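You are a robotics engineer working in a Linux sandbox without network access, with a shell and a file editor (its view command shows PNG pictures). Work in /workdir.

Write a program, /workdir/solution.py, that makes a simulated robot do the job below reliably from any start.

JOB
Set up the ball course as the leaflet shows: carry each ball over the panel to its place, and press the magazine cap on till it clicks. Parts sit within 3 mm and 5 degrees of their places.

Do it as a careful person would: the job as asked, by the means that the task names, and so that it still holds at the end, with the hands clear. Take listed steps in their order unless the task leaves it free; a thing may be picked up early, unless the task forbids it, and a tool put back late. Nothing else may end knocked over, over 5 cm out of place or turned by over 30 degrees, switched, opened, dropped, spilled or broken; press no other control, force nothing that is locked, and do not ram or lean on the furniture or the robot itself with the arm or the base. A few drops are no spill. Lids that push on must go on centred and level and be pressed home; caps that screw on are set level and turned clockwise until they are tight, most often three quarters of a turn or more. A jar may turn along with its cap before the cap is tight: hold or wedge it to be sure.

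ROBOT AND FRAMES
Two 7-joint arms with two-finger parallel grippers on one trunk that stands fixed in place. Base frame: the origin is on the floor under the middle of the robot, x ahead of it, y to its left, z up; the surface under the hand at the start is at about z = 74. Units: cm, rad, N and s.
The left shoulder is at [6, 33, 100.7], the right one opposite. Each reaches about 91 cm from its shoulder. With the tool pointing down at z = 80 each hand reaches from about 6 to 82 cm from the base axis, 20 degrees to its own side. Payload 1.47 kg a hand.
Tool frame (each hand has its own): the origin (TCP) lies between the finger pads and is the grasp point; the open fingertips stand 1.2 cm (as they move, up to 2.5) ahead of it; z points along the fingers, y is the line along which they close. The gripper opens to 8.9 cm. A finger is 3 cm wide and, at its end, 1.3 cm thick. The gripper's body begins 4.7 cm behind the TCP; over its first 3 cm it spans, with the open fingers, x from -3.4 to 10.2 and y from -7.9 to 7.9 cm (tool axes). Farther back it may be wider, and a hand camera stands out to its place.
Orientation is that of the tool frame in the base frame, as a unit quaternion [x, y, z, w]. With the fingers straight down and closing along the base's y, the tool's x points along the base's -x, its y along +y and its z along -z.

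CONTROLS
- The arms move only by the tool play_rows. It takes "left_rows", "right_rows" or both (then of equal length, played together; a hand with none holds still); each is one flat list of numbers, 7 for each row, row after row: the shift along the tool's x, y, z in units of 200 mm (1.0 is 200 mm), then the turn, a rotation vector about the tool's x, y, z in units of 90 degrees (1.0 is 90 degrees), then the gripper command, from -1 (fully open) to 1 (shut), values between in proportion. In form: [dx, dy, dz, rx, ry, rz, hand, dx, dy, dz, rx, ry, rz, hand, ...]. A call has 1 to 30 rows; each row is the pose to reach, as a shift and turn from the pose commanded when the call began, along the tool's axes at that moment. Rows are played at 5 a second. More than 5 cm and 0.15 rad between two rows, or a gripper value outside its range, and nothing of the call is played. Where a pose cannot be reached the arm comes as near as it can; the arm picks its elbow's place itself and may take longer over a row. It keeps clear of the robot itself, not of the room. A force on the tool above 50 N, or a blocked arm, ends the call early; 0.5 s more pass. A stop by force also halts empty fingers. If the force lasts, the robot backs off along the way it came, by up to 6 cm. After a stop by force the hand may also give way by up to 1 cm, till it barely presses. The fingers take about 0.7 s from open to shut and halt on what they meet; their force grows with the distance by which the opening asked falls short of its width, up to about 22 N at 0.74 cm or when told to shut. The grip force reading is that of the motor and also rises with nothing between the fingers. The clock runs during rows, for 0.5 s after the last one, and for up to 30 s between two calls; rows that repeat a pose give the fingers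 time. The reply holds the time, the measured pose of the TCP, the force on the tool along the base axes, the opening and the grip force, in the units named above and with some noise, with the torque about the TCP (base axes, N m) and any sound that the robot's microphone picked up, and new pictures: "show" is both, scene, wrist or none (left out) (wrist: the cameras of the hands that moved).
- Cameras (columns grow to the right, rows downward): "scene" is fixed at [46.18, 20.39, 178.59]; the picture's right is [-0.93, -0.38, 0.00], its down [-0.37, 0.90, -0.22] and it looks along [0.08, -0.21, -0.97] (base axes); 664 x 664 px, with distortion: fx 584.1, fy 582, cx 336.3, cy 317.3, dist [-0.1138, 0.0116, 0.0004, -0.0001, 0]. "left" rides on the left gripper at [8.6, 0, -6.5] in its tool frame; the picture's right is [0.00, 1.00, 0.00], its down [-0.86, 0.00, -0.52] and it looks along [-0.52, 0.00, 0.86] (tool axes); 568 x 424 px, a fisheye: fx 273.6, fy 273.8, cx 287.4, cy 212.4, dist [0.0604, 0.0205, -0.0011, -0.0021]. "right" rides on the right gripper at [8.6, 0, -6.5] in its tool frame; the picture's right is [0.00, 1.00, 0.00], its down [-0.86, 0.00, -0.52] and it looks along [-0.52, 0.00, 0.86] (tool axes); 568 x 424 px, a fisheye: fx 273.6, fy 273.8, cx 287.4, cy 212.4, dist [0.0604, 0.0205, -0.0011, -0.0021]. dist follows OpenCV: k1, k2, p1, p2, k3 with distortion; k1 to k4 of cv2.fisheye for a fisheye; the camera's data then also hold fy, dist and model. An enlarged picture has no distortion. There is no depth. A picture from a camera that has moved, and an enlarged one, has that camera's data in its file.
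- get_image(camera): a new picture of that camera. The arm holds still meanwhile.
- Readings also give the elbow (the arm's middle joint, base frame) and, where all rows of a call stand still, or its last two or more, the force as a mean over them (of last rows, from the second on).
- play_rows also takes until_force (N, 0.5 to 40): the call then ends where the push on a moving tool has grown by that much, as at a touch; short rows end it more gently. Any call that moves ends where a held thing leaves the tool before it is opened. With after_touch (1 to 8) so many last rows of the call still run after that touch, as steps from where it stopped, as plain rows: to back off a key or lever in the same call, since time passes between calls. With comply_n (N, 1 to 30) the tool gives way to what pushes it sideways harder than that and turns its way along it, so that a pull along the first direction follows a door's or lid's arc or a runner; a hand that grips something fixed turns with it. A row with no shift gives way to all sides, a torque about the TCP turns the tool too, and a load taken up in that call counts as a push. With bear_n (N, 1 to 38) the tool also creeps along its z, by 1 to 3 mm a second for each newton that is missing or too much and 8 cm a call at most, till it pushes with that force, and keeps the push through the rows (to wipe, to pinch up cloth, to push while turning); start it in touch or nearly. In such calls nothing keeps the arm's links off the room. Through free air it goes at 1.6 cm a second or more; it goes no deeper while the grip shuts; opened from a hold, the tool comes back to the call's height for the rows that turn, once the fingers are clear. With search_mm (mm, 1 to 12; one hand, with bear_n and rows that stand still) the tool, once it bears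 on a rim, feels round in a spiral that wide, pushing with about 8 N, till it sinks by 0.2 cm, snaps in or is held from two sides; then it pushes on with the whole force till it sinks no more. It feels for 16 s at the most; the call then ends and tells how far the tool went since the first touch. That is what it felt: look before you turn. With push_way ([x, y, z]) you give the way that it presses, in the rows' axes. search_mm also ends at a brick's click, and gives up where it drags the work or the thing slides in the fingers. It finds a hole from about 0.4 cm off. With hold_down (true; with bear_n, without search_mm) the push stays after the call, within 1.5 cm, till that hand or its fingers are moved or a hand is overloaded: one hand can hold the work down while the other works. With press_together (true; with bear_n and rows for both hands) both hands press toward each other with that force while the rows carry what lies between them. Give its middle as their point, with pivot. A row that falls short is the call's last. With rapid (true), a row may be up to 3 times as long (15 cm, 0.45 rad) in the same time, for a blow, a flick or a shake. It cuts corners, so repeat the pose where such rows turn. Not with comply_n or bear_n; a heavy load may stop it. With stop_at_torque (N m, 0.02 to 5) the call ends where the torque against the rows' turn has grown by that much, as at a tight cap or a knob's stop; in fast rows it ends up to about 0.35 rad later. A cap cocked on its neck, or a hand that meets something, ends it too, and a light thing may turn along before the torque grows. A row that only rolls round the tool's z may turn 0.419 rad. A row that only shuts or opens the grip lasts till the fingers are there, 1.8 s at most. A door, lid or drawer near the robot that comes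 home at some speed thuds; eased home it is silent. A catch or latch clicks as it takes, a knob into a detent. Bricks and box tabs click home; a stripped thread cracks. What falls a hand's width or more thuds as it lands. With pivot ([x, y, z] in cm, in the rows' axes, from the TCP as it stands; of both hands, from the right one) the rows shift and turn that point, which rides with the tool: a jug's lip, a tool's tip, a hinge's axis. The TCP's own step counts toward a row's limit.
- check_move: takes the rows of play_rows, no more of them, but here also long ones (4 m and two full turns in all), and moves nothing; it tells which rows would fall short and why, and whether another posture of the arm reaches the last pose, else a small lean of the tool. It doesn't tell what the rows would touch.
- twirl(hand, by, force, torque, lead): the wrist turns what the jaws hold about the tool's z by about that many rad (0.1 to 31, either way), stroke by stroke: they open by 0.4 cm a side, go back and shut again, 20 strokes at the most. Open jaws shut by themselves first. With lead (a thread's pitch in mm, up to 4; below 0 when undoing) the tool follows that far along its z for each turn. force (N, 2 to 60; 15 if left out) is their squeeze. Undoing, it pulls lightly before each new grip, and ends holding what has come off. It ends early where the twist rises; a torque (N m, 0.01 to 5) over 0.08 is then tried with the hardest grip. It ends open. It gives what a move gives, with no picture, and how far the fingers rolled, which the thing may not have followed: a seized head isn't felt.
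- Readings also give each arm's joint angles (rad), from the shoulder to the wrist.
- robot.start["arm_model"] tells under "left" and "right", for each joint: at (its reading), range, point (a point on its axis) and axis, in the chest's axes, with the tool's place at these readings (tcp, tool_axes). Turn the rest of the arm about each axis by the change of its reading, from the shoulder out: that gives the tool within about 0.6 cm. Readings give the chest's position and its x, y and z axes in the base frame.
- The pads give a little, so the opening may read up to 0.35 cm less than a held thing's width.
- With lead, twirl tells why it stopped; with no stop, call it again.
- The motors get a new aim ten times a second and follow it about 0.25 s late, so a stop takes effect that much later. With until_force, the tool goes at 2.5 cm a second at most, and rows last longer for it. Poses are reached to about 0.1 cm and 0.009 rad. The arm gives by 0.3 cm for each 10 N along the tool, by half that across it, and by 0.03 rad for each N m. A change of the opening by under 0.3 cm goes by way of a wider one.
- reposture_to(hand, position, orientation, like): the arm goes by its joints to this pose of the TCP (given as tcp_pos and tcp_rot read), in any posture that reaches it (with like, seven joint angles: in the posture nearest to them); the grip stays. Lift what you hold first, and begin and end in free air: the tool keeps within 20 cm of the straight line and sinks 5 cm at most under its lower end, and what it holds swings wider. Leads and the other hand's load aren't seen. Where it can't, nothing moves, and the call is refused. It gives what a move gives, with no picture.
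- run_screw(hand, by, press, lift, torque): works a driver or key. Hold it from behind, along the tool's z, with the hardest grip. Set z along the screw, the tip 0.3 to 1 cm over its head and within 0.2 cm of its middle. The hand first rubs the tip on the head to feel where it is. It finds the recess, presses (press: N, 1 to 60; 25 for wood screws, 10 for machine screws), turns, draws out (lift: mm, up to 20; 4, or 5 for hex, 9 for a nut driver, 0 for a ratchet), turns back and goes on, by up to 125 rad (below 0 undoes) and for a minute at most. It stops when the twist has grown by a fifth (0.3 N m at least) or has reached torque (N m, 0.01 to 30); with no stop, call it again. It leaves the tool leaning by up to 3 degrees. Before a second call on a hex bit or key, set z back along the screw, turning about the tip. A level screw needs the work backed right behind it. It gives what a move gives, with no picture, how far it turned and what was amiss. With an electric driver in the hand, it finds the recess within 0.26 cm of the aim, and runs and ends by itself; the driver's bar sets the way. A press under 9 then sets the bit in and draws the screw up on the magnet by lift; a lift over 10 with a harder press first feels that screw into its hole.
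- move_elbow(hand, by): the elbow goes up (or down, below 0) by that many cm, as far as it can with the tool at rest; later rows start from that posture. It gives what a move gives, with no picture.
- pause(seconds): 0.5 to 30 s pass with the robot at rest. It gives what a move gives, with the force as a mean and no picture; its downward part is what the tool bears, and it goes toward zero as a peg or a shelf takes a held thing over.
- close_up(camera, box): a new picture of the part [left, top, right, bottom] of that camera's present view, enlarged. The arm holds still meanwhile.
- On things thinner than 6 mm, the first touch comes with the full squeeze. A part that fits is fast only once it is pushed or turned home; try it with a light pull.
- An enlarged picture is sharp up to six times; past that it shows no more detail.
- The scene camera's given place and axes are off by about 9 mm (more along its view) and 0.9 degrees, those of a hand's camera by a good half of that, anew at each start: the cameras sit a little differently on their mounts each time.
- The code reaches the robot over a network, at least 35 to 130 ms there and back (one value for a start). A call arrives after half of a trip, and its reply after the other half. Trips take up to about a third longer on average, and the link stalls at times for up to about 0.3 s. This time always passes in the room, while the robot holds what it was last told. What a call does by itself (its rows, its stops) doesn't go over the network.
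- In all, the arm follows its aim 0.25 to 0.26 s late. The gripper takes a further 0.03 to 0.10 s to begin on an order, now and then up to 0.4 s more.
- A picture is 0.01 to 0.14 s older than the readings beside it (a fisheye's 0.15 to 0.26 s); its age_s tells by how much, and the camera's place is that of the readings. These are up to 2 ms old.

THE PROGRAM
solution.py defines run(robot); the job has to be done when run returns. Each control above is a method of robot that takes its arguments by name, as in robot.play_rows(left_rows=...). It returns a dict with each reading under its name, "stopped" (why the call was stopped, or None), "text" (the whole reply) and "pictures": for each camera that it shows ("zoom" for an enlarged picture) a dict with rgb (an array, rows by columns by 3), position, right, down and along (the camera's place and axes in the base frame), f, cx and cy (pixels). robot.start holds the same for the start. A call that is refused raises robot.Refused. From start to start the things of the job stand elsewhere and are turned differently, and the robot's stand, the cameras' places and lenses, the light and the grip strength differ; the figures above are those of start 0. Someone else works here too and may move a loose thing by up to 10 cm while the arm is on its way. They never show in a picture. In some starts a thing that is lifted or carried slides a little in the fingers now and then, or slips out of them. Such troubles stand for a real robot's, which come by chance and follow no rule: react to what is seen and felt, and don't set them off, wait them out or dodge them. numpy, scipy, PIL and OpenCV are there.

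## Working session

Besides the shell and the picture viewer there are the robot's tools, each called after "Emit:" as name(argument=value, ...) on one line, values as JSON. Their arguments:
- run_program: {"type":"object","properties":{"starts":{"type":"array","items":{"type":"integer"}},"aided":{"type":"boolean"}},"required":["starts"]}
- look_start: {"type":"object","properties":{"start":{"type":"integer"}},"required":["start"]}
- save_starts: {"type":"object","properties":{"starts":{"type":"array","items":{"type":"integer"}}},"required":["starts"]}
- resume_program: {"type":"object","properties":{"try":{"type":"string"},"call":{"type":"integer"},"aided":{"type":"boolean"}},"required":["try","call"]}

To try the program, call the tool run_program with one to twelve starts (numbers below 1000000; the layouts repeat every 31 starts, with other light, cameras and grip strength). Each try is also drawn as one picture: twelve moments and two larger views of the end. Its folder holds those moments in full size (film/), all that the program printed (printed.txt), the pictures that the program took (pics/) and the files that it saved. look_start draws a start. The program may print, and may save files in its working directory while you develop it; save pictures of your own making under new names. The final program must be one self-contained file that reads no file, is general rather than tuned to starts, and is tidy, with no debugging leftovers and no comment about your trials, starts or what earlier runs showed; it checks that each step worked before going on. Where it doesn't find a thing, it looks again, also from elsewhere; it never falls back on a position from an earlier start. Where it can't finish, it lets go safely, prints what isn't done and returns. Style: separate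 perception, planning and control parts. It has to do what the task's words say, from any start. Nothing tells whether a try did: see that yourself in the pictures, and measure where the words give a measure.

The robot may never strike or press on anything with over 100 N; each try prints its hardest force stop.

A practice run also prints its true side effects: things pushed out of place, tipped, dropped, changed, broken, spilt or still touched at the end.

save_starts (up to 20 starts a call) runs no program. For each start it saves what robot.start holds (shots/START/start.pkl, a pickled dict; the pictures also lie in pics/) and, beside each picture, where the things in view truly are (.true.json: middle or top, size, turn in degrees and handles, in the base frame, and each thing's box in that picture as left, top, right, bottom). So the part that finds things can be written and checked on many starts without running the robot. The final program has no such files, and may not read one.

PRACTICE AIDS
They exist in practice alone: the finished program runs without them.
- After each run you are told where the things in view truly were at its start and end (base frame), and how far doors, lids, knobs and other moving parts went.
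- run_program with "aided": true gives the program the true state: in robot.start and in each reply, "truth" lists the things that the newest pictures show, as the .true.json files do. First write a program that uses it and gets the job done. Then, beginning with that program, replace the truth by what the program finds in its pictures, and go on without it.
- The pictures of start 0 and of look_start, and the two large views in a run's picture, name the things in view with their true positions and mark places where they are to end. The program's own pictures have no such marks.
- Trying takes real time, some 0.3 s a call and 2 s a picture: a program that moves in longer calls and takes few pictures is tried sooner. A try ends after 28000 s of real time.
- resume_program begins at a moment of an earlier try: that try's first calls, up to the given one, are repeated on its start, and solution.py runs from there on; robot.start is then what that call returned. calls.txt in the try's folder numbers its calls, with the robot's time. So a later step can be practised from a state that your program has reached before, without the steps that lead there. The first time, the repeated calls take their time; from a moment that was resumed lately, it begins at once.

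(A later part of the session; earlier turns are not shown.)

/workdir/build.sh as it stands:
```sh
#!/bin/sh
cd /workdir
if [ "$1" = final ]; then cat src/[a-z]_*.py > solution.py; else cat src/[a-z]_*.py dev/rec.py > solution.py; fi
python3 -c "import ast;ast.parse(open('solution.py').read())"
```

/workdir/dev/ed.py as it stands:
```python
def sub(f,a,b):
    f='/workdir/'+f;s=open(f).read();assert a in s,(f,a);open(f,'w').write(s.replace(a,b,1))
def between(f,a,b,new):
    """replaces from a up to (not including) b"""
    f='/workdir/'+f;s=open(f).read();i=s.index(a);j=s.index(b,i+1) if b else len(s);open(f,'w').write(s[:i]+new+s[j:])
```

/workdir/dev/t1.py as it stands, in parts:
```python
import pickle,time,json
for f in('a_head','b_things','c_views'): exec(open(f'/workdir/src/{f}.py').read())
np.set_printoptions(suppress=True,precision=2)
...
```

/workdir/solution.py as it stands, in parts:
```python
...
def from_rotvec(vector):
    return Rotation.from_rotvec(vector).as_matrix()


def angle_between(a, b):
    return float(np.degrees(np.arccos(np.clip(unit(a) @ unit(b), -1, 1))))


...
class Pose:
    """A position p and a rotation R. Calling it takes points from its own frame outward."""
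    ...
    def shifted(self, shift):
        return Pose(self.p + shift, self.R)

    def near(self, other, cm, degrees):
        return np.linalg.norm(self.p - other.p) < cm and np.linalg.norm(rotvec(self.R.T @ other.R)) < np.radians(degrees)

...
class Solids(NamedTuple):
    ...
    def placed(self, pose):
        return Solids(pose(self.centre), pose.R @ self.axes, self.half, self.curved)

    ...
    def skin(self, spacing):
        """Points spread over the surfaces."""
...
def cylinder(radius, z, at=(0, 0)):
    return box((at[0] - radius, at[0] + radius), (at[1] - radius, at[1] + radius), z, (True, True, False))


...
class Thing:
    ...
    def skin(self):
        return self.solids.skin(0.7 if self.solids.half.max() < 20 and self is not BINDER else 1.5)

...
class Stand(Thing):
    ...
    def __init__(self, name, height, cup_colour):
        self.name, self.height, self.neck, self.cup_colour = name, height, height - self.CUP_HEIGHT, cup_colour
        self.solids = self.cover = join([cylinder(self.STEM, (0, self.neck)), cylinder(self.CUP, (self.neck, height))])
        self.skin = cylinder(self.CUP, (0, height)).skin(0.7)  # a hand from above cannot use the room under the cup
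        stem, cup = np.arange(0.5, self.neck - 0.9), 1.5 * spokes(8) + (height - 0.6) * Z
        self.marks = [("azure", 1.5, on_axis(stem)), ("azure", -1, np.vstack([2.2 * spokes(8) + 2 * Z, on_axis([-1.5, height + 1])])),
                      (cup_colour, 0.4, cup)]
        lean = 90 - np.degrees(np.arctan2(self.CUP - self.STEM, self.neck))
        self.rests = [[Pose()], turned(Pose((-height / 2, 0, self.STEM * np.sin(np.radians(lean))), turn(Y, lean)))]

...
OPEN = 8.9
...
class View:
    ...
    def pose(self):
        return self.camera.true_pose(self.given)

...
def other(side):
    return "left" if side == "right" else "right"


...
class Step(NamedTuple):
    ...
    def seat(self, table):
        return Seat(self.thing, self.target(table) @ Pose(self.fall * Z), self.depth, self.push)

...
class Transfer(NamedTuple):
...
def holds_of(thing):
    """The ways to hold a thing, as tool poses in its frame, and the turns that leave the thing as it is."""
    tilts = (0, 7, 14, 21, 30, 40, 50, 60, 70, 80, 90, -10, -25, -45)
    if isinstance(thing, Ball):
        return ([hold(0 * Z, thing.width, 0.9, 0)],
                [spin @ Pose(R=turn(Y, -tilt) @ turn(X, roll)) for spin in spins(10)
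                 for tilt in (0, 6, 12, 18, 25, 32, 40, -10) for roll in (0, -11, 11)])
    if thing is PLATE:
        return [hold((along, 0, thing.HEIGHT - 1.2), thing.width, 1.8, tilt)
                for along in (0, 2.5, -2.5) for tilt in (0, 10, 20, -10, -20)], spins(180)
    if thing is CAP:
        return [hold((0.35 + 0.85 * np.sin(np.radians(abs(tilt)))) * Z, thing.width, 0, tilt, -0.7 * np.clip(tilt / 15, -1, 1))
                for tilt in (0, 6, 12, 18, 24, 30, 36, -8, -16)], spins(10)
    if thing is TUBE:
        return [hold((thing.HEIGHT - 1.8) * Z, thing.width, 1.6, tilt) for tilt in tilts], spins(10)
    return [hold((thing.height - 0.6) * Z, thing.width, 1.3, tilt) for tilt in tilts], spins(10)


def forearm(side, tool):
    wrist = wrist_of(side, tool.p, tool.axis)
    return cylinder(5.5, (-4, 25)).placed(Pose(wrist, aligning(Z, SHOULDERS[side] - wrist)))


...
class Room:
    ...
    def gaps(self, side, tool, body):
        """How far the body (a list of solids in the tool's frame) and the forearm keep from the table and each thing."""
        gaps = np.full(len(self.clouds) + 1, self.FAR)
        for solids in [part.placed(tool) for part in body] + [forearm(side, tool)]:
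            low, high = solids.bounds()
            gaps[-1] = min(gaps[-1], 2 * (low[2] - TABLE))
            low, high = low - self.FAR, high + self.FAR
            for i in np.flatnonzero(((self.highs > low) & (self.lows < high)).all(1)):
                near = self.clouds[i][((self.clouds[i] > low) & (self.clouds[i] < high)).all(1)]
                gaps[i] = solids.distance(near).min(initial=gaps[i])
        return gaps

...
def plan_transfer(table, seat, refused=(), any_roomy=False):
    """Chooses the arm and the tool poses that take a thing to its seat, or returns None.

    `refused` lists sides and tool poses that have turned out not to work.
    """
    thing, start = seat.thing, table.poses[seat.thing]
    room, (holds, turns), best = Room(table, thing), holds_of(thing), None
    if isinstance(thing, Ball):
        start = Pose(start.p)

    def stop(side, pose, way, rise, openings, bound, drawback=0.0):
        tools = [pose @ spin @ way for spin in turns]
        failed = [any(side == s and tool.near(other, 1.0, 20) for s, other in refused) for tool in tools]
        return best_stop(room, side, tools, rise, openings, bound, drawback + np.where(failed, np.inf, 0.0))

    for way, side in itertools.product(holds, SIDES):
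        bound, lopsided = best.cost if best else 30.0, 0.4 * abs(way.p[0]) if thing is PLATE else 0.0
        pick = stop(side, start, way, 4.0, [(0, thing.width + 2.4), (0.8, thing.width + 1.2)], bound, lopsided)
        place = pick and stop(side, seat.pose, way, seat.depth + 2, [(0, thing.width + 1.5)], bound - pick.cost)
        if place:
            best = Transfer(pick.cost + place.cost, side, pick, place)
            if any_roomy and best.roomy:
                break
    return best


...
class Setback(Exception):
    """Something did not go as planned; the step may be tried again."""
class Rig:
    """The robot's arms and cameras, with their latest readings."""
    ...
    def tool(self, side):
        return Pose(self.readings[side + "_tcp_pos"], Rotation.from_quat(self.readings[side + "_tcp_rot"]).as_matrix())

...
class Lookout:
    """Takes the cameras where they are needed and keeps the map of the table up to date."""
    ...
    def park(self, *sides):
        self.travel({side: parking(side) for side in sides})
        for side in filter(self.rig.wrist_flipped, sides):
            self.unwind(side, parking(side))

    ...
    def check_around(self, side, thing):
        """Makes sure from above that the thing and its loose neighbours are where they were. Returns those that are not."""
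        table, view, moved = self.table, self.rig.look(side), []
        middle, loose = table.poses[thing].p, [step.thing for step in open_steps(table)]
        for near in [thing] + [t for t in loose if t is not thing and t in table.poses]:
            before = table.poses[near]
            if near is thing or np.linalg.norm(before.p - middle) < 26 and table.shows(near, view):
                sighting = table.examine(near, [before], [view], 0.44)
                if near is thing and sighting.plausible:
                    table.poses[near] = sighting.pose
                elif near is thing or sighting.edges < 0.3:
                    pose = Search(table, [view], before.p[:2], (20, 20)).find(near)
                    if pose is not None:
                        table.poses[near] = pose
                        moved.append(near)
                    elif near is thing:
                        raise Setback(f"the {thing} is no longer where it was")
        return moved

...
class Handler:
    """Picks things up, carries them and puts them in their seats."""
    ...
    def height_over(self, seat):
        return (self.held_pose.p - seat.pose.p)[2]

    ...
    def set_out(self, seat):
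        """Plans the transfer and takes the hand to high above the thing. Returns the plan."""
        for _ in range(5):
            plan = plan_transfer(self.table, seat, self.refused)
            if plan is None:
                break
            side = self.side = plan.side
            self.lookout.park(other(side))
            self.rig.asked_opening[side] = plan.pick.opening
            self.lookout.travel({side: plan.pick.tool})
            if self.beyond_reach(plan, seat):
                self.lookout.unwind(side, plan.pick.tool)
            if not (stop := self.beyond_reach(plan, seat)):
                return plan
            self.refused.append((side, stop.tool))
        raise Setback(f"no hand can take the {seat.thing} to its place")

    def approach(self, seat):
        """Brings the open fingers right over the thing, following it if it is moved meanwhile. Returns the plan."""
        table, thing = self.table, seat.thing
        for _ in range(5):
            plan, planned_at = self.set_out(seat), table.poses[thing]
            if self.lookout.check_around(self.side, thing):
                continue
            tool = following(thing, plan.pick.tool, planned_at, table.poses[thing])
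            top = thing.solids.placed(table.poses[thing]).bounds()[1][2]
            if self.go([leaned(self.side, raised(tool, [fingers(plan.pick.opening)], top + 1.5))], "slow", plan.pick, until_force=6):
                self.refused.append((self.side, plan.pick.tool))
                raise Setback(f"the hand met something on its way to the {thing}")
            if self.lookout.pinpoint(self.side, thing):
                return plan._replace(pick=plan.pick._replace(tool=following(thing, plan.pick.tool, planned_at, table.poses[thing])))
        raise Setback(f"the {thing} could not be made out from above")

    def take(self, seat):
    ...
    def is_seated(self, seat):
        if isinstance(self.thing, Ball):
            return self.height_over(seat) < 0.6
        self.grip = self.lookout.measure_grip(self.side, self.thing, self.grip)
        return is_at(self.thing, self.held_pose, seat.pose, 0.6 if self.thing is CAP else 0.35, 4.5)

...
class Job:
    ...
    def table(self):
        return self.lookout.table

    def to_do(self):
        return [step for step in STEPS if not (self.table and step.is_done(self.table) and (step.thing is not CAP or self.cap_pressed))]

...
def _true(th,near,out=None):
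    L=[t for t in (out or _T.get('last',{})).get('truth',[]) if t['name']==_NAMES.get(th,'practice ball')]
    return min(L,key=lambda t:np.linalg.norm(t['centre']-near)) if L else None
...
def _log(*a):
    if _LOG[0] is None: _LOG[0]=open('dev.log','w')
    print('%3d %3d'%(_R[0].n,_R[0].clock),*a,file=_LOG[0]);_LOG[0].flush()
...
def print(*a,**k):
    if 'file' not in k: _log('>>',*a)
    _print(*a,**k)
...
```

View /workdir/v/a.png

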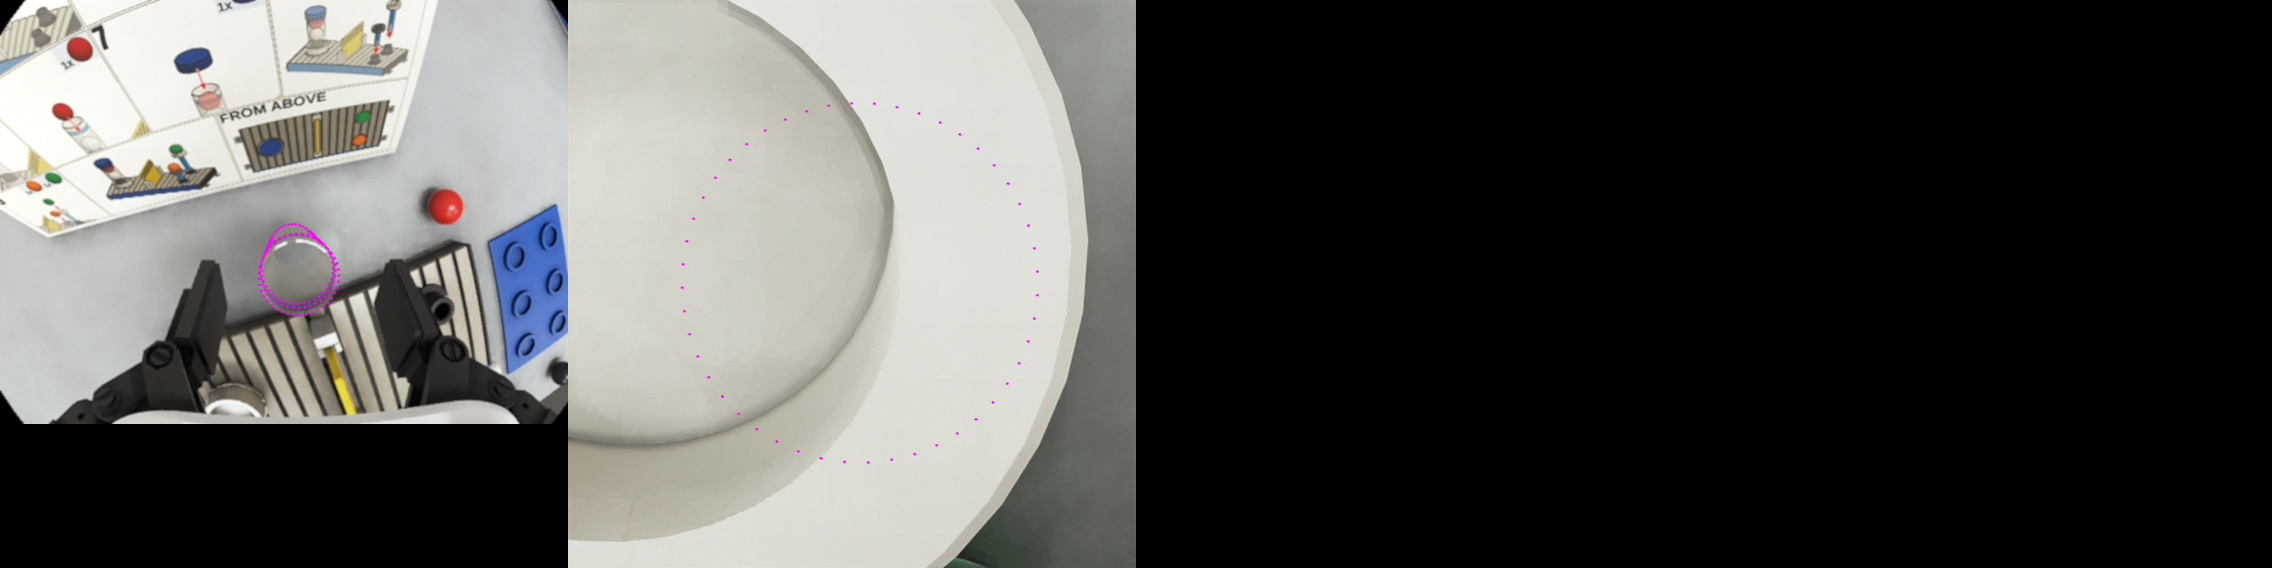

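```bash
cd /workdir/dev; cat >> ed.py <<'E'
B,C,D,K,F,G,H=('src/%s.py'%n for n in ('b_things','c_views','d_find','e_kin','f_plan','g_control','h_job'))
def rep(f,a,b):
    s=open('/workdir/'+f).read();assert s.count(a)==1,(f,s.count(a),a);open('/workdir/'+f,'w').write(s.replace(a,b))
E
cat > _e.py <<'E'
from ed import *
rep(H,'''                        moved.append(near)
                    elif near is thing:
                        raise Setback(f"the {thing} is no longer where it was")
''','''                        moved += [] if pose.near(before, 0.5, 360) else [near]
''')
rep(H,'''        for _ in range(5):
            plan, planned_at''','''        misses = 0
        for _ in range(6):
            plan, planned_at''')
rep(H,'''        raise Setback(f"the {thing} could not be made out from above")
''','''            misses += 1
            if misses == 2:
                break
        raise Setback(f"the {thing} is no longer where it was")
''')
rep(H,'''            return self.height_over(seat) < 0.6
''','''            return self.height_over(seat) < (1.2 if seat.push else 2.0)
''')
rep(F,'''    if isinstance(thing, Ball):
        start = Pose(start.p)
''','''    lifting_gap = room.gaps_of([thing.solids.placed(start.shifted(3.5 * Z))]).min()
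    if isinstance(thing, Ball):
        start = Pose(start.p)
''')
rep(F,"best = Transfer(pick.cost + place.cost, side, pick, place)","best = Transfer(pick.cost + place.cost, side, pick._replace(gap=min(pick.gap, lifting_gap)), place)")
rep(F,'''        gaps = np.full(len(self.clouds) + 1, self.FAR)
        for solids in [part.placed(tool) for part in body] + [forearm(side, tool)]:
''','''        return self.gaps_of([part.placed(tool) for part in body] + [forearm(side, tool)])

    def gaps_of(self, all_solids):
        gaps = np.full(len(self.clouds) + 1, self.FAR)
        for solids in all_solids:
''')
rep(B,"cylinder(self.CUP, (0, height)).skin(0.7)","cylinder(self.CUP + 0.2, (0, height)).skin(0.7)")
E
python3 _e.py
cat > drop.py <<'E'

# ---- practice harness: lets each thing go once in mid-carry ----
STEPS=tuple(s for s in STEPS if s.thing in _ONLY)
_D={'armed':None,'done':set()}
_carry=Handler.carry
def _c(self,seat,stop,by=()):
    if self.thing not in _D['done'] and self.thing in _DROP and any(s.thing is self.thing and np.allclose(s.seat(self.table).pose.p,seat.pose.p) for s in STEPS if s.carrier in self.table.poses):
        _D['done'].add(self.thing);self.lookout.park(other(self.side));_D['armed']=self
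    _carry(self,seat,stop,by)
Handler.carry=_c
_rows=Rig.rows
def _r(self,steps):
    rows=_rows(self,steps);h=_D['armed']
    if h:
        _D['armed']=None;r=np.reshape(rows[h.side+'_rows'],(-1,7))
        k=int(np.random.default_rng(int(abs(self.tool(h.side).p[0])*1e4)).uniform(0.1,0.75)*len(r))
        r[k:,6]=1-2*(h.thing.width+1.2)/OPEN;r=r[:k+5];rows[h.side+'_rows']=r.ravel().tolist()
        self.asked_opening[h.side]=h.thing.width+1.2
        _log('>> DROP',h.thing,'row',k,'from',(self.tool(h.side)@Pose(r[k,:3]*20,from_rotvec(r[k,3:6]*np.pi/2))@h.grip)(h.thing.middle).round())
        _D['watch']=h.thing
    return rows
Rig.rows=_r
_stock=Lookout.take_stock
def _s(self):
    _stock(self);th=_D.pop('watch',None)
    if th:
        p=self.table.poses.get(th);t=_true(th,p(th.middle) if p else self.table.panel.p)
        _log('>> LANDED',th,t and (t['centre'],t['tilt']),'found',p and (p(th.middle).round(1),round(angle_between(p.axis,Z))))
Lookout.take_stock=_s
_work=Job.work
def _w(self):
    global STEPS
    while True:
        try: return _work(self)
        except Setback as e:
            th=self.to_do()[0].thing;print('SKIP',th)
            STEPS=tuple(s for s in STEPS if s.thing is not th and s.carrier is not th)
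Job.work=_w;Job.MOST_TRIES=3
E
cd ..; ./build.sh; echo "_ONLY=_DROP=(TUBE,CAP,SHORT_STAND,TALL_STAND,ORANGE,PLATE)" >> solution.py; cat dev/drop.py >> solution.py; cd dev; python3 layouts.py 28 29
```

```text
28 [50.5 -5. ] 92/101s CLEAR tall|hu r0 0,0 2.0w|tu l0 0,0 2.0w|bl r1 0,0 1.8|wh r4 5,0 0.6|re r1 0,0 2.0|ca r3 15,15 0.6w|sh l0 0,0 2.0w|ta r0 0,0 2.0w|or r1 0,0 2.0|gr r3 31,0 1.3
```

```bash
cd /workdir; ls; wc -l src/*.py dev/*.py; cat build.sh; cat dev/drop.py; tail -5 solution.py
```

```text
build.sh
dev
pics
runs
shots
solution.py
src
src_v1
start0
v
   223 src/a_head.py
   245 src/b_things.py
   295 src/c_views.py
   206 src/d_find.py
    82 src/e_kin.py
   327 src/f_plan.py
   122 src/g_control.py
   462 src/h_job.py
     6 dev/_a.py
    35 dev/_e.py
   100 dev/common.py
    38 dev/drop.py
    23 dev/e1.py
    26 dev/e2.py
    19 dev/e3.py
    40 dev/e4.py
   109 dev/e5.py
    18 dev/e6.py
    33 dev/e7.py
    33 dev/e8.py
     8 dev/ed.py
    83 dev/fit0.py
    13 dev/jumps.py
    39 dev/layouts.py
    87 dev/lib0.py
    30 dev/m1.py
    22 dev/m2.py
    39 dev/m3.py
    37 dev/m4.py
    14 dev/m5.py
    16 dev/mont.py
    91 dev/rec.py
    15 dev/replay.py
    10 dev/showrec.py
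    11 dev/t1.py
     8 dev/t10.py
     9 dev/t11.py
    14 dev/t12.py
    27 dev/t13.py
    19 dev/t14.py
    13 dev/t15.py
    14 dev/t16.py
    11 dev/t2.py
    13 dev/t3.py
    39 dev/t4.py
    20 dev/t5.py
    13 dev/t6.py
    15 dev/t7.py
     6 dev/t8.py
    12 dev/t9.py
    12 dev/track.py
    15 dev/tries.py
  3217 total
#!/bin/sh
cd /workdir
if [ "$1" = final ]; then cat src/[a-z]_*.py > solution.py; else cat src/[a-z]_*.py dev/rec.py > solution.py; fi
python3 -c "import ast;ast.parse(open('solution.py').read())"

# ---- practice harness: lets each thing go once in mid-carry ----
STEPS=tuple(s for s in STEPS if s.thing in _ONLY)
_D={'armed':None,'done':set()}
_carry=Handler.carry
def _c(self,seat,stop,by=()):
    if self.thing not in _D['done'] and self.thing in _DROP and any(s.thing is self.thing and np.allclose(s.seat(self.table).pose.p,seat.pose.p) for s in STEPS if s.carrier in self.table.poses):
        _D['done'].add(self.thing);self.lookout.park(other(self.side));_D['armed']=self
    _carry(self,seat,stop,by)
Handler.carry=_c
_rows=Rig.rows
def _r(self,steps):
    rows=_rows(self,steps);h=_D['armed']
    if h:
        _D['armed']=None;r=np.reshape(rows[h.side+'_rows'],(-1,7))
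        k=int(np.random.default_rng(int(abs(self.tool(h.side).p[0])*1e4)).uniform(0.1,0.75)*len(r))
        r[k:,6]=1-2*(h.thing.width+1.2)/OPEN;r=r[:k+5];rows[h.side+'_rows']=r.ravel().tolist()
        self.asked_opening[h.side]=h.thing.width+1.2
        _log('>> DROP',h.thing,'row',k,'from',(self.tool(h.side)@Pose(r[k,:3]*20,from_rotvec(r[k,3:6]*np.pi/2))@h.grip)(h.thing.middle).round())
        _D['watch']=h.thing
    return rows
Rig.rows=_r
_stock=Lookout.take_stock
def _s(self):
    _stock(self);th=_D.pop('watch',None)
    if th:
        p=self.table.poses.get(th);t=_true(th,p(th.middle) if p else self.table.panel.p)
        _log('>> LANDED',th,t and (t['centre'],t['tilt']),'found',p and (p(th.middle).round(1),round(angle_between(p.axis,Z))))
Lookout.take_stock=_s
_work=Job.work
def _w(self):
    global STEPS
    while True:
        try: return _work(self)
        except Setback as e:
            th=self.to_do()[0].thing;print('SKIP',th)
            STEPS=tuple(s for s in STEPS if s.thing is not th and s.carrier is not th)
Job.work=_w;Job.MOST_TRIES=3
        try: return _work(self)
        except Setback as e:
            th=self.to_do()[0].thing;print('SKIP',th)
            STEPS=tuple(s for s in STEPS if s.thing is not th and s.carrier is not th)
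Job.work=_w;Job.MOST_TRIES=3
```

```bash
cd /workdir; cat src/h_job.py
```

```text
class Lookout:
    """Takes the cameras where they are needed and keeps the map of the table up to date."""
    WIDE = (((-8, 24, 0), 0, 33, 46), ((4, 34, 0), 25, 50, 48))
    CLOSE = (((0, 2, 3), 40, 35, 33), ((0, 2, 3), -95, 35, 33))

    def __init__(self, rig):
        self.rig, self.table, self.watcher = rig, None, None
        self.swerves = itertools.cycle((0, -1, 1))

    def travel(self, goals):
        """Takes empty hands to the given poses, over everything that is known."""
        rig, routes = self.rig, {}
        if self.watcher in goals:
            self.watcher = None
        for side, goal in goals.items():
            if not rig.tool(side).near(goal, 1, 3):
                body = [HAND_BODY, fingers(max(rig.opening(side), rig.asked_opening[side]))]
                routes[side] = Room(self.table).flight(side, [rig.tool(side), goal], body) if self.table else [goal]
        if routes:
            rig.move(routes, "quick")

    def park(self, *sides):
        self.travel({side: parking(side) for side in sides})
        for side in filter(self.rig.wrist_flipped, sides):
            self.unwind(side, parking(side))

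    def unwind(self, side, goal):
        """Takes an empty hand to the goal by a detour that unwinds the arm's joints."""
        self.travel({side: parking(side)})
        self.rig.stretch(side)
        self.travel({side: goal})

    def tour(self, middle, enlarge=False):
        """Goes round the table with both hands, a little differently each time, and returns the views."""
        rig, views, swerve = self.rig, [], next(self.swerves)

        def station(side, offset, yaw, tilt, distance):
            target = middle + np.multiply(offset, (1, SIDES[side], 1)) + 4 * swerve * X
            return drawn_in(side, viewpoint(target, (yaw + 12 * swerve) * SIDES[side], tilt, distance))

        rig.asked_opening = dict.fromkeys(SIDES, OPEN)
        for stop in self.WIDE:
            self.travel({side: station(side, *stop) for side in SIDES})
            views += [rig.look(side) for side in SIDES]
        for side, stop in itertools.product(reversed(SIDES), self.CLOSE):
            self.travel({side: station(side, *stop), other(side): parking(other(side))})
            views.append(rig.look(side))
            if enlarge:
                views.append(rig.close_up(side, middle + grid((-8, 8), (-17, 17), [Panel.TOP])))
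        self.park(*SIDES)
        return views + [rig.look("scene")]

    def find_panel(self):
        """Finds the panel, calibrates the cameras on it, and returns the plain views that were taken for that."""
        rig = self.rig
        guess, share = rough_panel(rig.start_views())
        rig.shift({side: max(110 - rig.tool(side).p[2], 0) * Z for side in SIDES}, "quick", rest=0)
        for _ in range(3):
            if share < 0.3:
                self.travel({side: stance((40, 22 * sign, 115), 0, 35) for side, sign in SIDES.items()})
                guess, share = rough_panel([rig.look(camera) for camera in rig.cameras])
            if guess is not None:
                views = self.tour(guess.p, enlarge=True)
                panel, agreeing = calibrate(views, guess)
                if all(sum(view.camera.name == side for view in agreeing) >= 3 for side in SIDES):
                    self.table = Table(panel)
                    return [view for view in views if view.plain and (view.camera.name in SIDES or view in agreeing)]
            share = 0.0
        raise Setback("the panel was not found")

    def search(self, views, things):
        """Looks for the things all over the table, first where they were last seen and where they belong."""
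        table = self.table
        search = Search(table, views, table.panel.p[:2] + (8, -8), (42, 62))
        for thing in things:
            hints = [table.poses.pop(thing)] if thing in table.poses else []
            hints += [step.target(table) for step in STEPS if step.thing is thing and step.carrier in table.poses and not step.fall]
            if thing is PARTS_RACK and PLATE in table.poses:
                hints += [table.poses[PLATE] @ spin @ PartsRack.SLOT.inverse() for spin in spins(180)]
            pose = search.find(thing, hints)
            if pose is not None:
                table.poses[thing] = pose

    def survey(self):
        self.search(self.find_panel(), (LEAFLET, BINDER, BALL_RACK, PLATE, PARTS_RACK, *PARTS[1:]))

    def take_stock(self):
        """Looks round the table, makes sure of what has been placed and finds everything else anew."""
        table = self.table
        self.park(*SIDES)
        for step in open_steps(table)[:1]:
            if step.fall:
                self.peek(step, "left")
        views, settled = self.tour(table.panel.p), set()
        for step in reversed(STEPS):
            if step.is_done(table):
                vouched_for = step.fall or step.thing in settled
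                if vouched_for or table.examine(step.thing, [table.poses[step.thing]], views, 0).edges > 0.3:
                    settled |= {step.thing, step.carrier}
        if open_steps(table) or not settled >= set(PARTS):
            self.search(views, [thing for thing in (BALL_RACK, PARTS_RACK, *PARTS) if thing not in settled])

    def check_around(self, side, thing):
        """Makes sure from above that the thing and its loose neighbours are where they were. Returns those that are not."""
        table, view, moved = self.table, self.rig.look(side), []
        middle, loose = table.poses[thing].p, [step.thing for step in open_steps(table)]
        for near in [thing] + [t for t in loose if t is not thing and t in table.poses]:
            before = table.poses[near]
            if near is thing or np.linalg.norm(before.p - middle) < 26 and table.shows(near, view):
                sighting = table.examine(near, [before], [view], 0.44)
                if near is thing and sighting.plausible:
                    table.poses[near] = sighting.pose
                elif near is thing or sighting.edges < 0.3:
                    pose = Search(table, [view], before.p[:2], (20, 20)).find(near)
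                    if pose is not None:
                        table.poses[near] = pose
                        moved += [] if pose.near(before, 0.5, 360) else [near]
        return moved

    def pinpoint(self, side, thing):
        """Measures a loose thing in an enlarged view. Returns whether it is there."""
        before = self.table.poses[thing]
        view = self.rig.close_up(side, before(thing.skin))
        sighting = self.table.examine(thing, [before], [view], 0.66, STANDING)
        if sighting.plausible:
            self.table.poses[thing] = sighting.pose
        return sighting.plausible

    def watch(self, side, seat, holder):
        """Brings the free hand's camera to the side of the seat."""
        tool = plan_watch(self.table, side, seat, holder)
        if tool is not None:
            self.rig.asked_opening[side] = OPEN
            self.travel({side: tool})
            self.watcher = side

    def close_ups(self, side, thing, pose):
        return [self.rig.close_up(camera, pose(thing.skin), 1.5) for camera in (side, self.watcher) if camera]

    def measure_grip(self, side, thing, grip):
        """The held thing's pose in the tool frame."""
        tool = self.rig.tool(side)
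        sighting = self.table.examine_held(thing, clamped(thing, grip), self.close_ups(side, thing, tool @ grip))
        if sighting.edges < 0.25:
            raise Setback(f"the {thing} does not show between the fingers")
        return clamped(thing, tool.inverse() @ sighting.pose)

    def confirm(self, side, thing, left_at):
        """Notes the pose of a thing that has just been let go, if it shows there."""
        sighting = self.table.examine(thing, [left_at], self.close_ups(side, thing, left_at), 0.3, FREE)
        if sighting.plausible:
            self.table.poses[thing] = sighting.pose

    def peek(self, step, side):
        """Looks down the tube, and notes the step's ball there if it lies on top."""
        mouth, target = self.table.poses[TUBE](Tube.HEIGHT * Z), step.target(self.table)
        self.travel({side: viewpoint(mouth, azimuth(mouth - SHOULDERS[side]), 31, 20)})
        if self.table.colour_of(self.rig.look(side), target(0.8 * spokes(12))) == step.thing.colour:
            self.table.poses[step.thing] = target


class Handler:
    """Picks things up, carries them and puts them in their seats."""

    def __init__(self, rig, lookout):
        self.rig, self.lookout, self.table = rig, lookout, lookout.table
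        self.refused = []
        self.side = self.thing = self.grip = self.origin = None

    @property
    def holding(self):
        return self.thing is not None and abs(self.rig.opening(self.side) - self.thing.width + 0.1) < 0.4

    @property
    def held_pose(self):
        return self.rig.tool(self.side) @ self.grip

    def height_over(self, seat):
        return (self.held_pose.p - seat.pose.p)[2]

    def check_hold(self):
        if self.thing is not None and not self.holding:
            raise Setback(f"the {self.thing} slipped out of the fingers")

    def go(self, route, pace, stop=None, **options):
        """Moves the working hand. Returns whether a touch ended the move; raises where anything else went wrong."""
        for poses in (route, route[-1:]):
            stopped = self.rig.move({self.side: poses}, pace, **options)["stopped"]
            self.check_hold()
            if stopped and "until_force" not in options:
                raise Setback(stopped)
            if stopped or self.rig.tool(self.side).near(route[-1], 1.0, 4):
                return bool(stopped)
        self.refused.append((self.side, stop.tool if stop else route[-1]))
        raise Setback("the arm fell short of a pose")

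    def shift(self, vector, pace, **options):
        self.rig.shift({self.side: vector}, pace, **options)
        self.check_hold()

    def line_up(self, tool, point, within):
        """Takes out what a move to the tool pose has left sideways at a point of the tool frame."""
        for _ in range(3):
            error = tool(point) - self.rig.tool(self.side)(point)
            if np.hypot(*error[:2]) > within:
                self.shift(error, "slow", rest=1)

    def beyond_reach(self, plan, seat):
        """The first stop of the plan that the arm would not get to from where it is, or None."""
        side, pick = plan.side, plan.pick.tool
        if not self.rig.can_follow(side, [pick]):
            return plan.pick
        route = [pick, leaned(side, pick.shifted(10 * Z)), self.hover(seat, plan.place), plan.place.tool]
        return None if self.rig.can_follow(side, route) else plan.place

    def set_out(self, seat):
        """Plans the transfer and takes the hand to high above the thing. Returns the plan."""
        for _ in range(5):
            plan = plan_transfer(self.table, seat, self.refused)
            if plan is None:
                break
            side = self.side = plan.side
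            self.lookout.park(other(side))
            self.rig.asked_opening[side] = plan.pick.opening
            self.lookout.travel({side: plan.pick.tool})
            if self.beyond_reach(plan, seat):
                self.lookout.unwind(side, plan.pick.tool)
            if not (stop := self.beyond_reach(plan, seat)):
                return plan
            self.refused.append((side, stop.tool))
        raise Setback(f"no hand can take the {seat.thing} to its place")

    def approach(self, seat):
        """Brings the open fingers right over the thing, following it if it is moved meanwhile. Returns the plan."""
        table, thing = self.table, seat.thing
        misses = 0
        for _ in range(6):
            plan, planned_at = self.set_out(seat), table.poses[thing]
            if self.lookout.check_around(self.side, thing):
                continue
            tool = following(thing, plan.pick.tool, planned_at, table.poses[thing])
            top = thing.solids.placed(table.poses[thing]).bounds()[1][2]
            if self.go([leaned(self.side, raised(tool, [fingers(plan.pick.opening)], top + 1.5))], "slow", plan.pick, until_force=6):
                self.refused.append((self.side, plan.pick.tool))
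                raise Setback(f"the hand met something on its way to the {thing}")
            if self.lookout.pinpoint(self.side, thing):
                return plan._replace(pick=plan.pick._replace(tool=following(thing, plan.pick.tool, planned_at, table.poses[thing])))
            misses += 1
            if misses == 2:
                break
        raise Setback(f"the {thing} is no longer where it was")

    def take(self, seat):
        """Picks the thing up. Returns the stop that was planned for leaving it."""
        rig, thing = self.rig, seat.thing
        plan = self.approach(seat)
        if self.go([plan.pick.tool.shifted(2 * Z), plan.pick.tool], "feel", plan.pick, rest=1, until_force=5):
            self.refused.append((self.side, plan.pick.tool))
            raise Setback(f"the fingers met something on their way to the {thing}")
        self.line_up(plan.pick.tool, 0 * Z, 0.12)
        rig.set_fingers(self.side, 0)
        start = self.table.poses.pop(thing)
        self.thing, self.grip = thing, clamped(thing, rig.tool(self.side).inverse() @ start)
        self.origin = on_level(thing, start), plan.pick
        if not self.holding:
            raise Setback(f"the fingers did not close on the {thing}")
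        self.go([rig.tool(self.side).shifted(3 * Z)], "slow", rest=1)
        taken, self.grip = self.grip, self.lookout.measure_grip(self.side, thing, self.grip)
        aside, _, outward = (self.grip @ taken.inverse())(Z) - Z
        if outward > 1.2 or abs(aside) > 2.0:
            raise Setback(f"the {thing} slid in the fingers")
        return plan.place

    def hover(self, seat, stop):
        return leaned(self.side, stop.tool.shifted((seat.depth + 3) * Z))

    def carry(self, seat, stop, by_way_of=()):
        """Carries the thing, no higher than need be, to above its seat. The other hand comes to watch unless it is a ball."""
        side, over = self.side, self.hover(seat, stop)
        body = [HAND_BODY, fingers(self.thing.width), self.thing.solids.placed(self.grip)]
        between = [Pose((*point[:2], over.p[2]), over.R) for point in by_way_of]
        self.lookout.park(other(side))
        level = max(lowest(tool, body) for tool in (self.rig.tool(side), over))
        self.go(Room(self.table).flight(side, [self.rig.tool(side), *between, over], body, level) + [over], "steady", stop)
        if not isinstance(self.thing, Ball):
            self.lookout.watch(other(side), seat, stop.tool)

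    def aim(self, seat, stop):
        """Looks how the thing sits in the fingers. Returns the stop that seats it."""
        for _ in range(4):
            self.grip = self.lookout.measure_grip(self.side, self.thing, self.grip)
            planned, stop = stop, plan_place(self.table, seat, self.side, self.grip, stop)
            if stop is None:
                raise Setback(f"the {self.thing} has turned too far in the fingers")
            if stop.tool.near(planned.tool, 1.0, 4):
                break
            if stop.tool.near(planned.tool, 8, 30):
                self.go([self.hover(seat, stop)], "slow", stop)
            else:
                self.carry(seat, stop)
        return stop

    def lower(self, seat, stop, goal):
        """Leads the thing into its seat and pushes it home, unless it catches on the way in."""
        path = corner_first(seat.depth) if self.thing is PLATE else [Pose((seat.depth + z) * Z) for z in (0.4, -0.5)]
        first, *lead = (goal.shifted(pose.p) if self.thing is not PLATE else seat.pose @ pose @ seat.pose.inverse() @ goal for pose in path)
        self.go([first], "slow", stop, rest=1)
        self.line_up(first, self.grip.p, 0.06)
        if seat.depth > 1:
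            if self.go(lead, "creep", stop, rest=0, until_force=7):
                return
            self.go([goal.shifted(0.4 * Z)], "feel", stop, rest=0, until_force=10)
        beyond = 0.5 + 0.06 * seat.push if seat.push else 0.0
        self.shift(-(self.height_over(seat) + beyond) * Z, "creep", rest=1, until_force=seat.push or 4)

    def is_seated(self, seat):
        if isinstance(self.thing, Ball):
            return self.height_over(seat) < (1.2 if seat.push else 2.0)
        self.grip = self.lookout.measure_grip(self.side, self.thing, self.grip)
        return is_at(self.thing, self.held_pose, seat.pose, 0.6 if self.thing is CAP else 0.35, 4.5)

    def put(self, seat, stop):
        """Seats the thing, lets go of it and raises the hand. Returns where the thing was left."""
        for aside in (0 * X, 0 * X, 0 * X, *(0.15 * spokes(4))):
            stop = self.aim(seat, stop)
            self.lower(seat, stop, stop.tool.shifted(aside))
            if self.is_seated(seat):
                break
            self.shift((seat.depth + 2 - self.height_over(seat)) * Z, "slow")
        else:
            raise Setback(f"the {self.thing} did not go in")
        left_at = self.held_pose
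        self.rig.set_fingers(self.side, stop.opening)
        self.thing = None
        self.go([leaned(self.side, self.rig.tool(self.side).shifted(rise * Z)) for rise in (3.5, 7)], "slow")
        return left_at

    def press_cap(self):
        """Presses on the middle of the cap with the shut fingertips."""
        self.side, stop = plan_press(self.table)
        if stop is None:
            raise Setback("no hand can press the cap")
        self.lookout.park(other(self.side))
        self.rig.asked_opening[self.side] = 0.0
        self.lookout.travel({self.side: stop.tool})
        self.go([stop.tool.shifted(1.5 * Z)], "slow", stop)
        self.shift(-4.0 * Z, "creep", rest=1, until_force=28)
        self.go([stop.tool.shifted(2 * Z)], "slow", stop, rest=0)
        self.rig.asked_opening[self.side] = OPEN
        self.go([leaned(self.side, stop.tool.shifted(7 * Z))], "slow", stop)

    def clear_out(self):
        """After a setback: puts back what is still held, opens the fingers and raises the hand."""
        rig = self.rig
        if self.holding:
            seat, stop = self.origin
            if np.hypot(*(self.held_pose.p - seat.pose.p)[:2]) > 1.5:
                with suppress(Setback):
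                    self.carry(seat, stop)
                    self.table.poses[seat.thing] = self.put(seat, stop)
            if self.holding:
                rig.shift({self.side: -(self.height_over(seat) + 1) * Z}, "feel", until_force=4)
                self.table.poses[seat.thing] = seat.pose
        if self.side:
            rig.set_fingers(self.side, min(OPEN, max(rig.opening(self.side), rig.asked_opening[self.side] - 1.5) + 1.5))
            rig.shift({self.side: 3 * Z}, "slow", rest=0)
        self.thing = None


# ======================================================================================
# The job
# ======================================================================================

class Job:
    MOST_TRIES = 3
    MOST_CLEARINGS = 4

    def __init__(self, robot):
        self.rig = Rig(robot)
        self.lookout = Lookout(self.rig)
        self.handler = None
        self.clearings = 0
        self.cap_pressed = False

    @property
    def table(self):
        return self.lookout.table

    def to_do(self):
        return [step for step in STEPS if not (self.table and step.is_done(self.table) and (step.thing is not CAP or self.cap_pressed))]

    def make_room(self):
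        """Moves things that are, or will be, hard to get at or in the way to the bare table."""
        handler = self.handler
        while self.clearings < self.MOST_CLEARINGS and (seat := plan_clearing(self.table, handler.refused)):
            self.clearings += 1
            stop = handler.take(seat)
            handler.carry(seat, stop)
            self.lookout.confirm(handler.side, seat.thing, handler.put(seat, stop))

    def bring(self, step):
        """Takes the step's thing to its place and looks whether it is there."""
        handler, thing = self.handler, step.thing
        if thing not in self.table.poses:
            raise Setback(f"the {thing} was not found")
        self.make_room()
        seat = step.seat(self.table)
        stop = handler.take(seat)
        handler.carry(seat, stop, [self.table.panel(2 * Y)] if isinstance(thing, Ball) else [])
        left_at = handler.put(seat, stop)
        if step.fall:
            self.lookout.peek(step, handler.side)
        else:
            self.lookout.confirm(handler.side, thing, left_at)

    def close_magazine(self, step):
        """Puts the cap on, and presses it once more if it has not clicked or does not sit right."""
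        if not step.is_done(self.table, 2.0, 20):
            clicks = self.rig.clicks
            self.bring(step)
            self.cap_pressed = self.rig.clicks > clicks
        if step in self.to_do() and step.is_done(self.table, 2.0, 20):
            self.handler.press_cap()
            self.cap_pressed = True
            del self.table.poses[CAP]
            self.lookout.confirm(self.handler.side, CAP, step.target(self.table))

    def work(self):
        """Takes the open steps in their order, and looks everything over after a setback and at the end."""
        tries = Counter()
        while steps := self.to_do():
            step = steps[0]
            tries[step.thing] += 1
            if tries[step.thing] > self.MOST_TRIES:
                raise Setback(f"the {step.thing} could not be put in its place")
            try:
                (self.close_magazine if step.thing is CAP else self.bring)(step)
                if step in self.to_do():
                    raise Setback(f"the {step.thing} does not show at its place")
                if self.to_do():
                    continue
            except Setback as trouble:
                print(f"Setback: {trouble}.")
                self.handler.clear_out()
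            self.lookout.take_stock()

    def run(self):
        """Returns the things that are not at their places in the end."""
        try:
            self.lookout.survey()
            self.handler = Handler(self.rig, self.lookout)
            self.work()
        except Setback as trouble:
            print(f"Giving up: {trouble}.")
        return [step.thing for step in self.to_do()]


def run(robot):
    left = Job(robot).run()
    print("Not in place: " + ", ".join(map(str, left)) if left else "The ball course is set up.")
```

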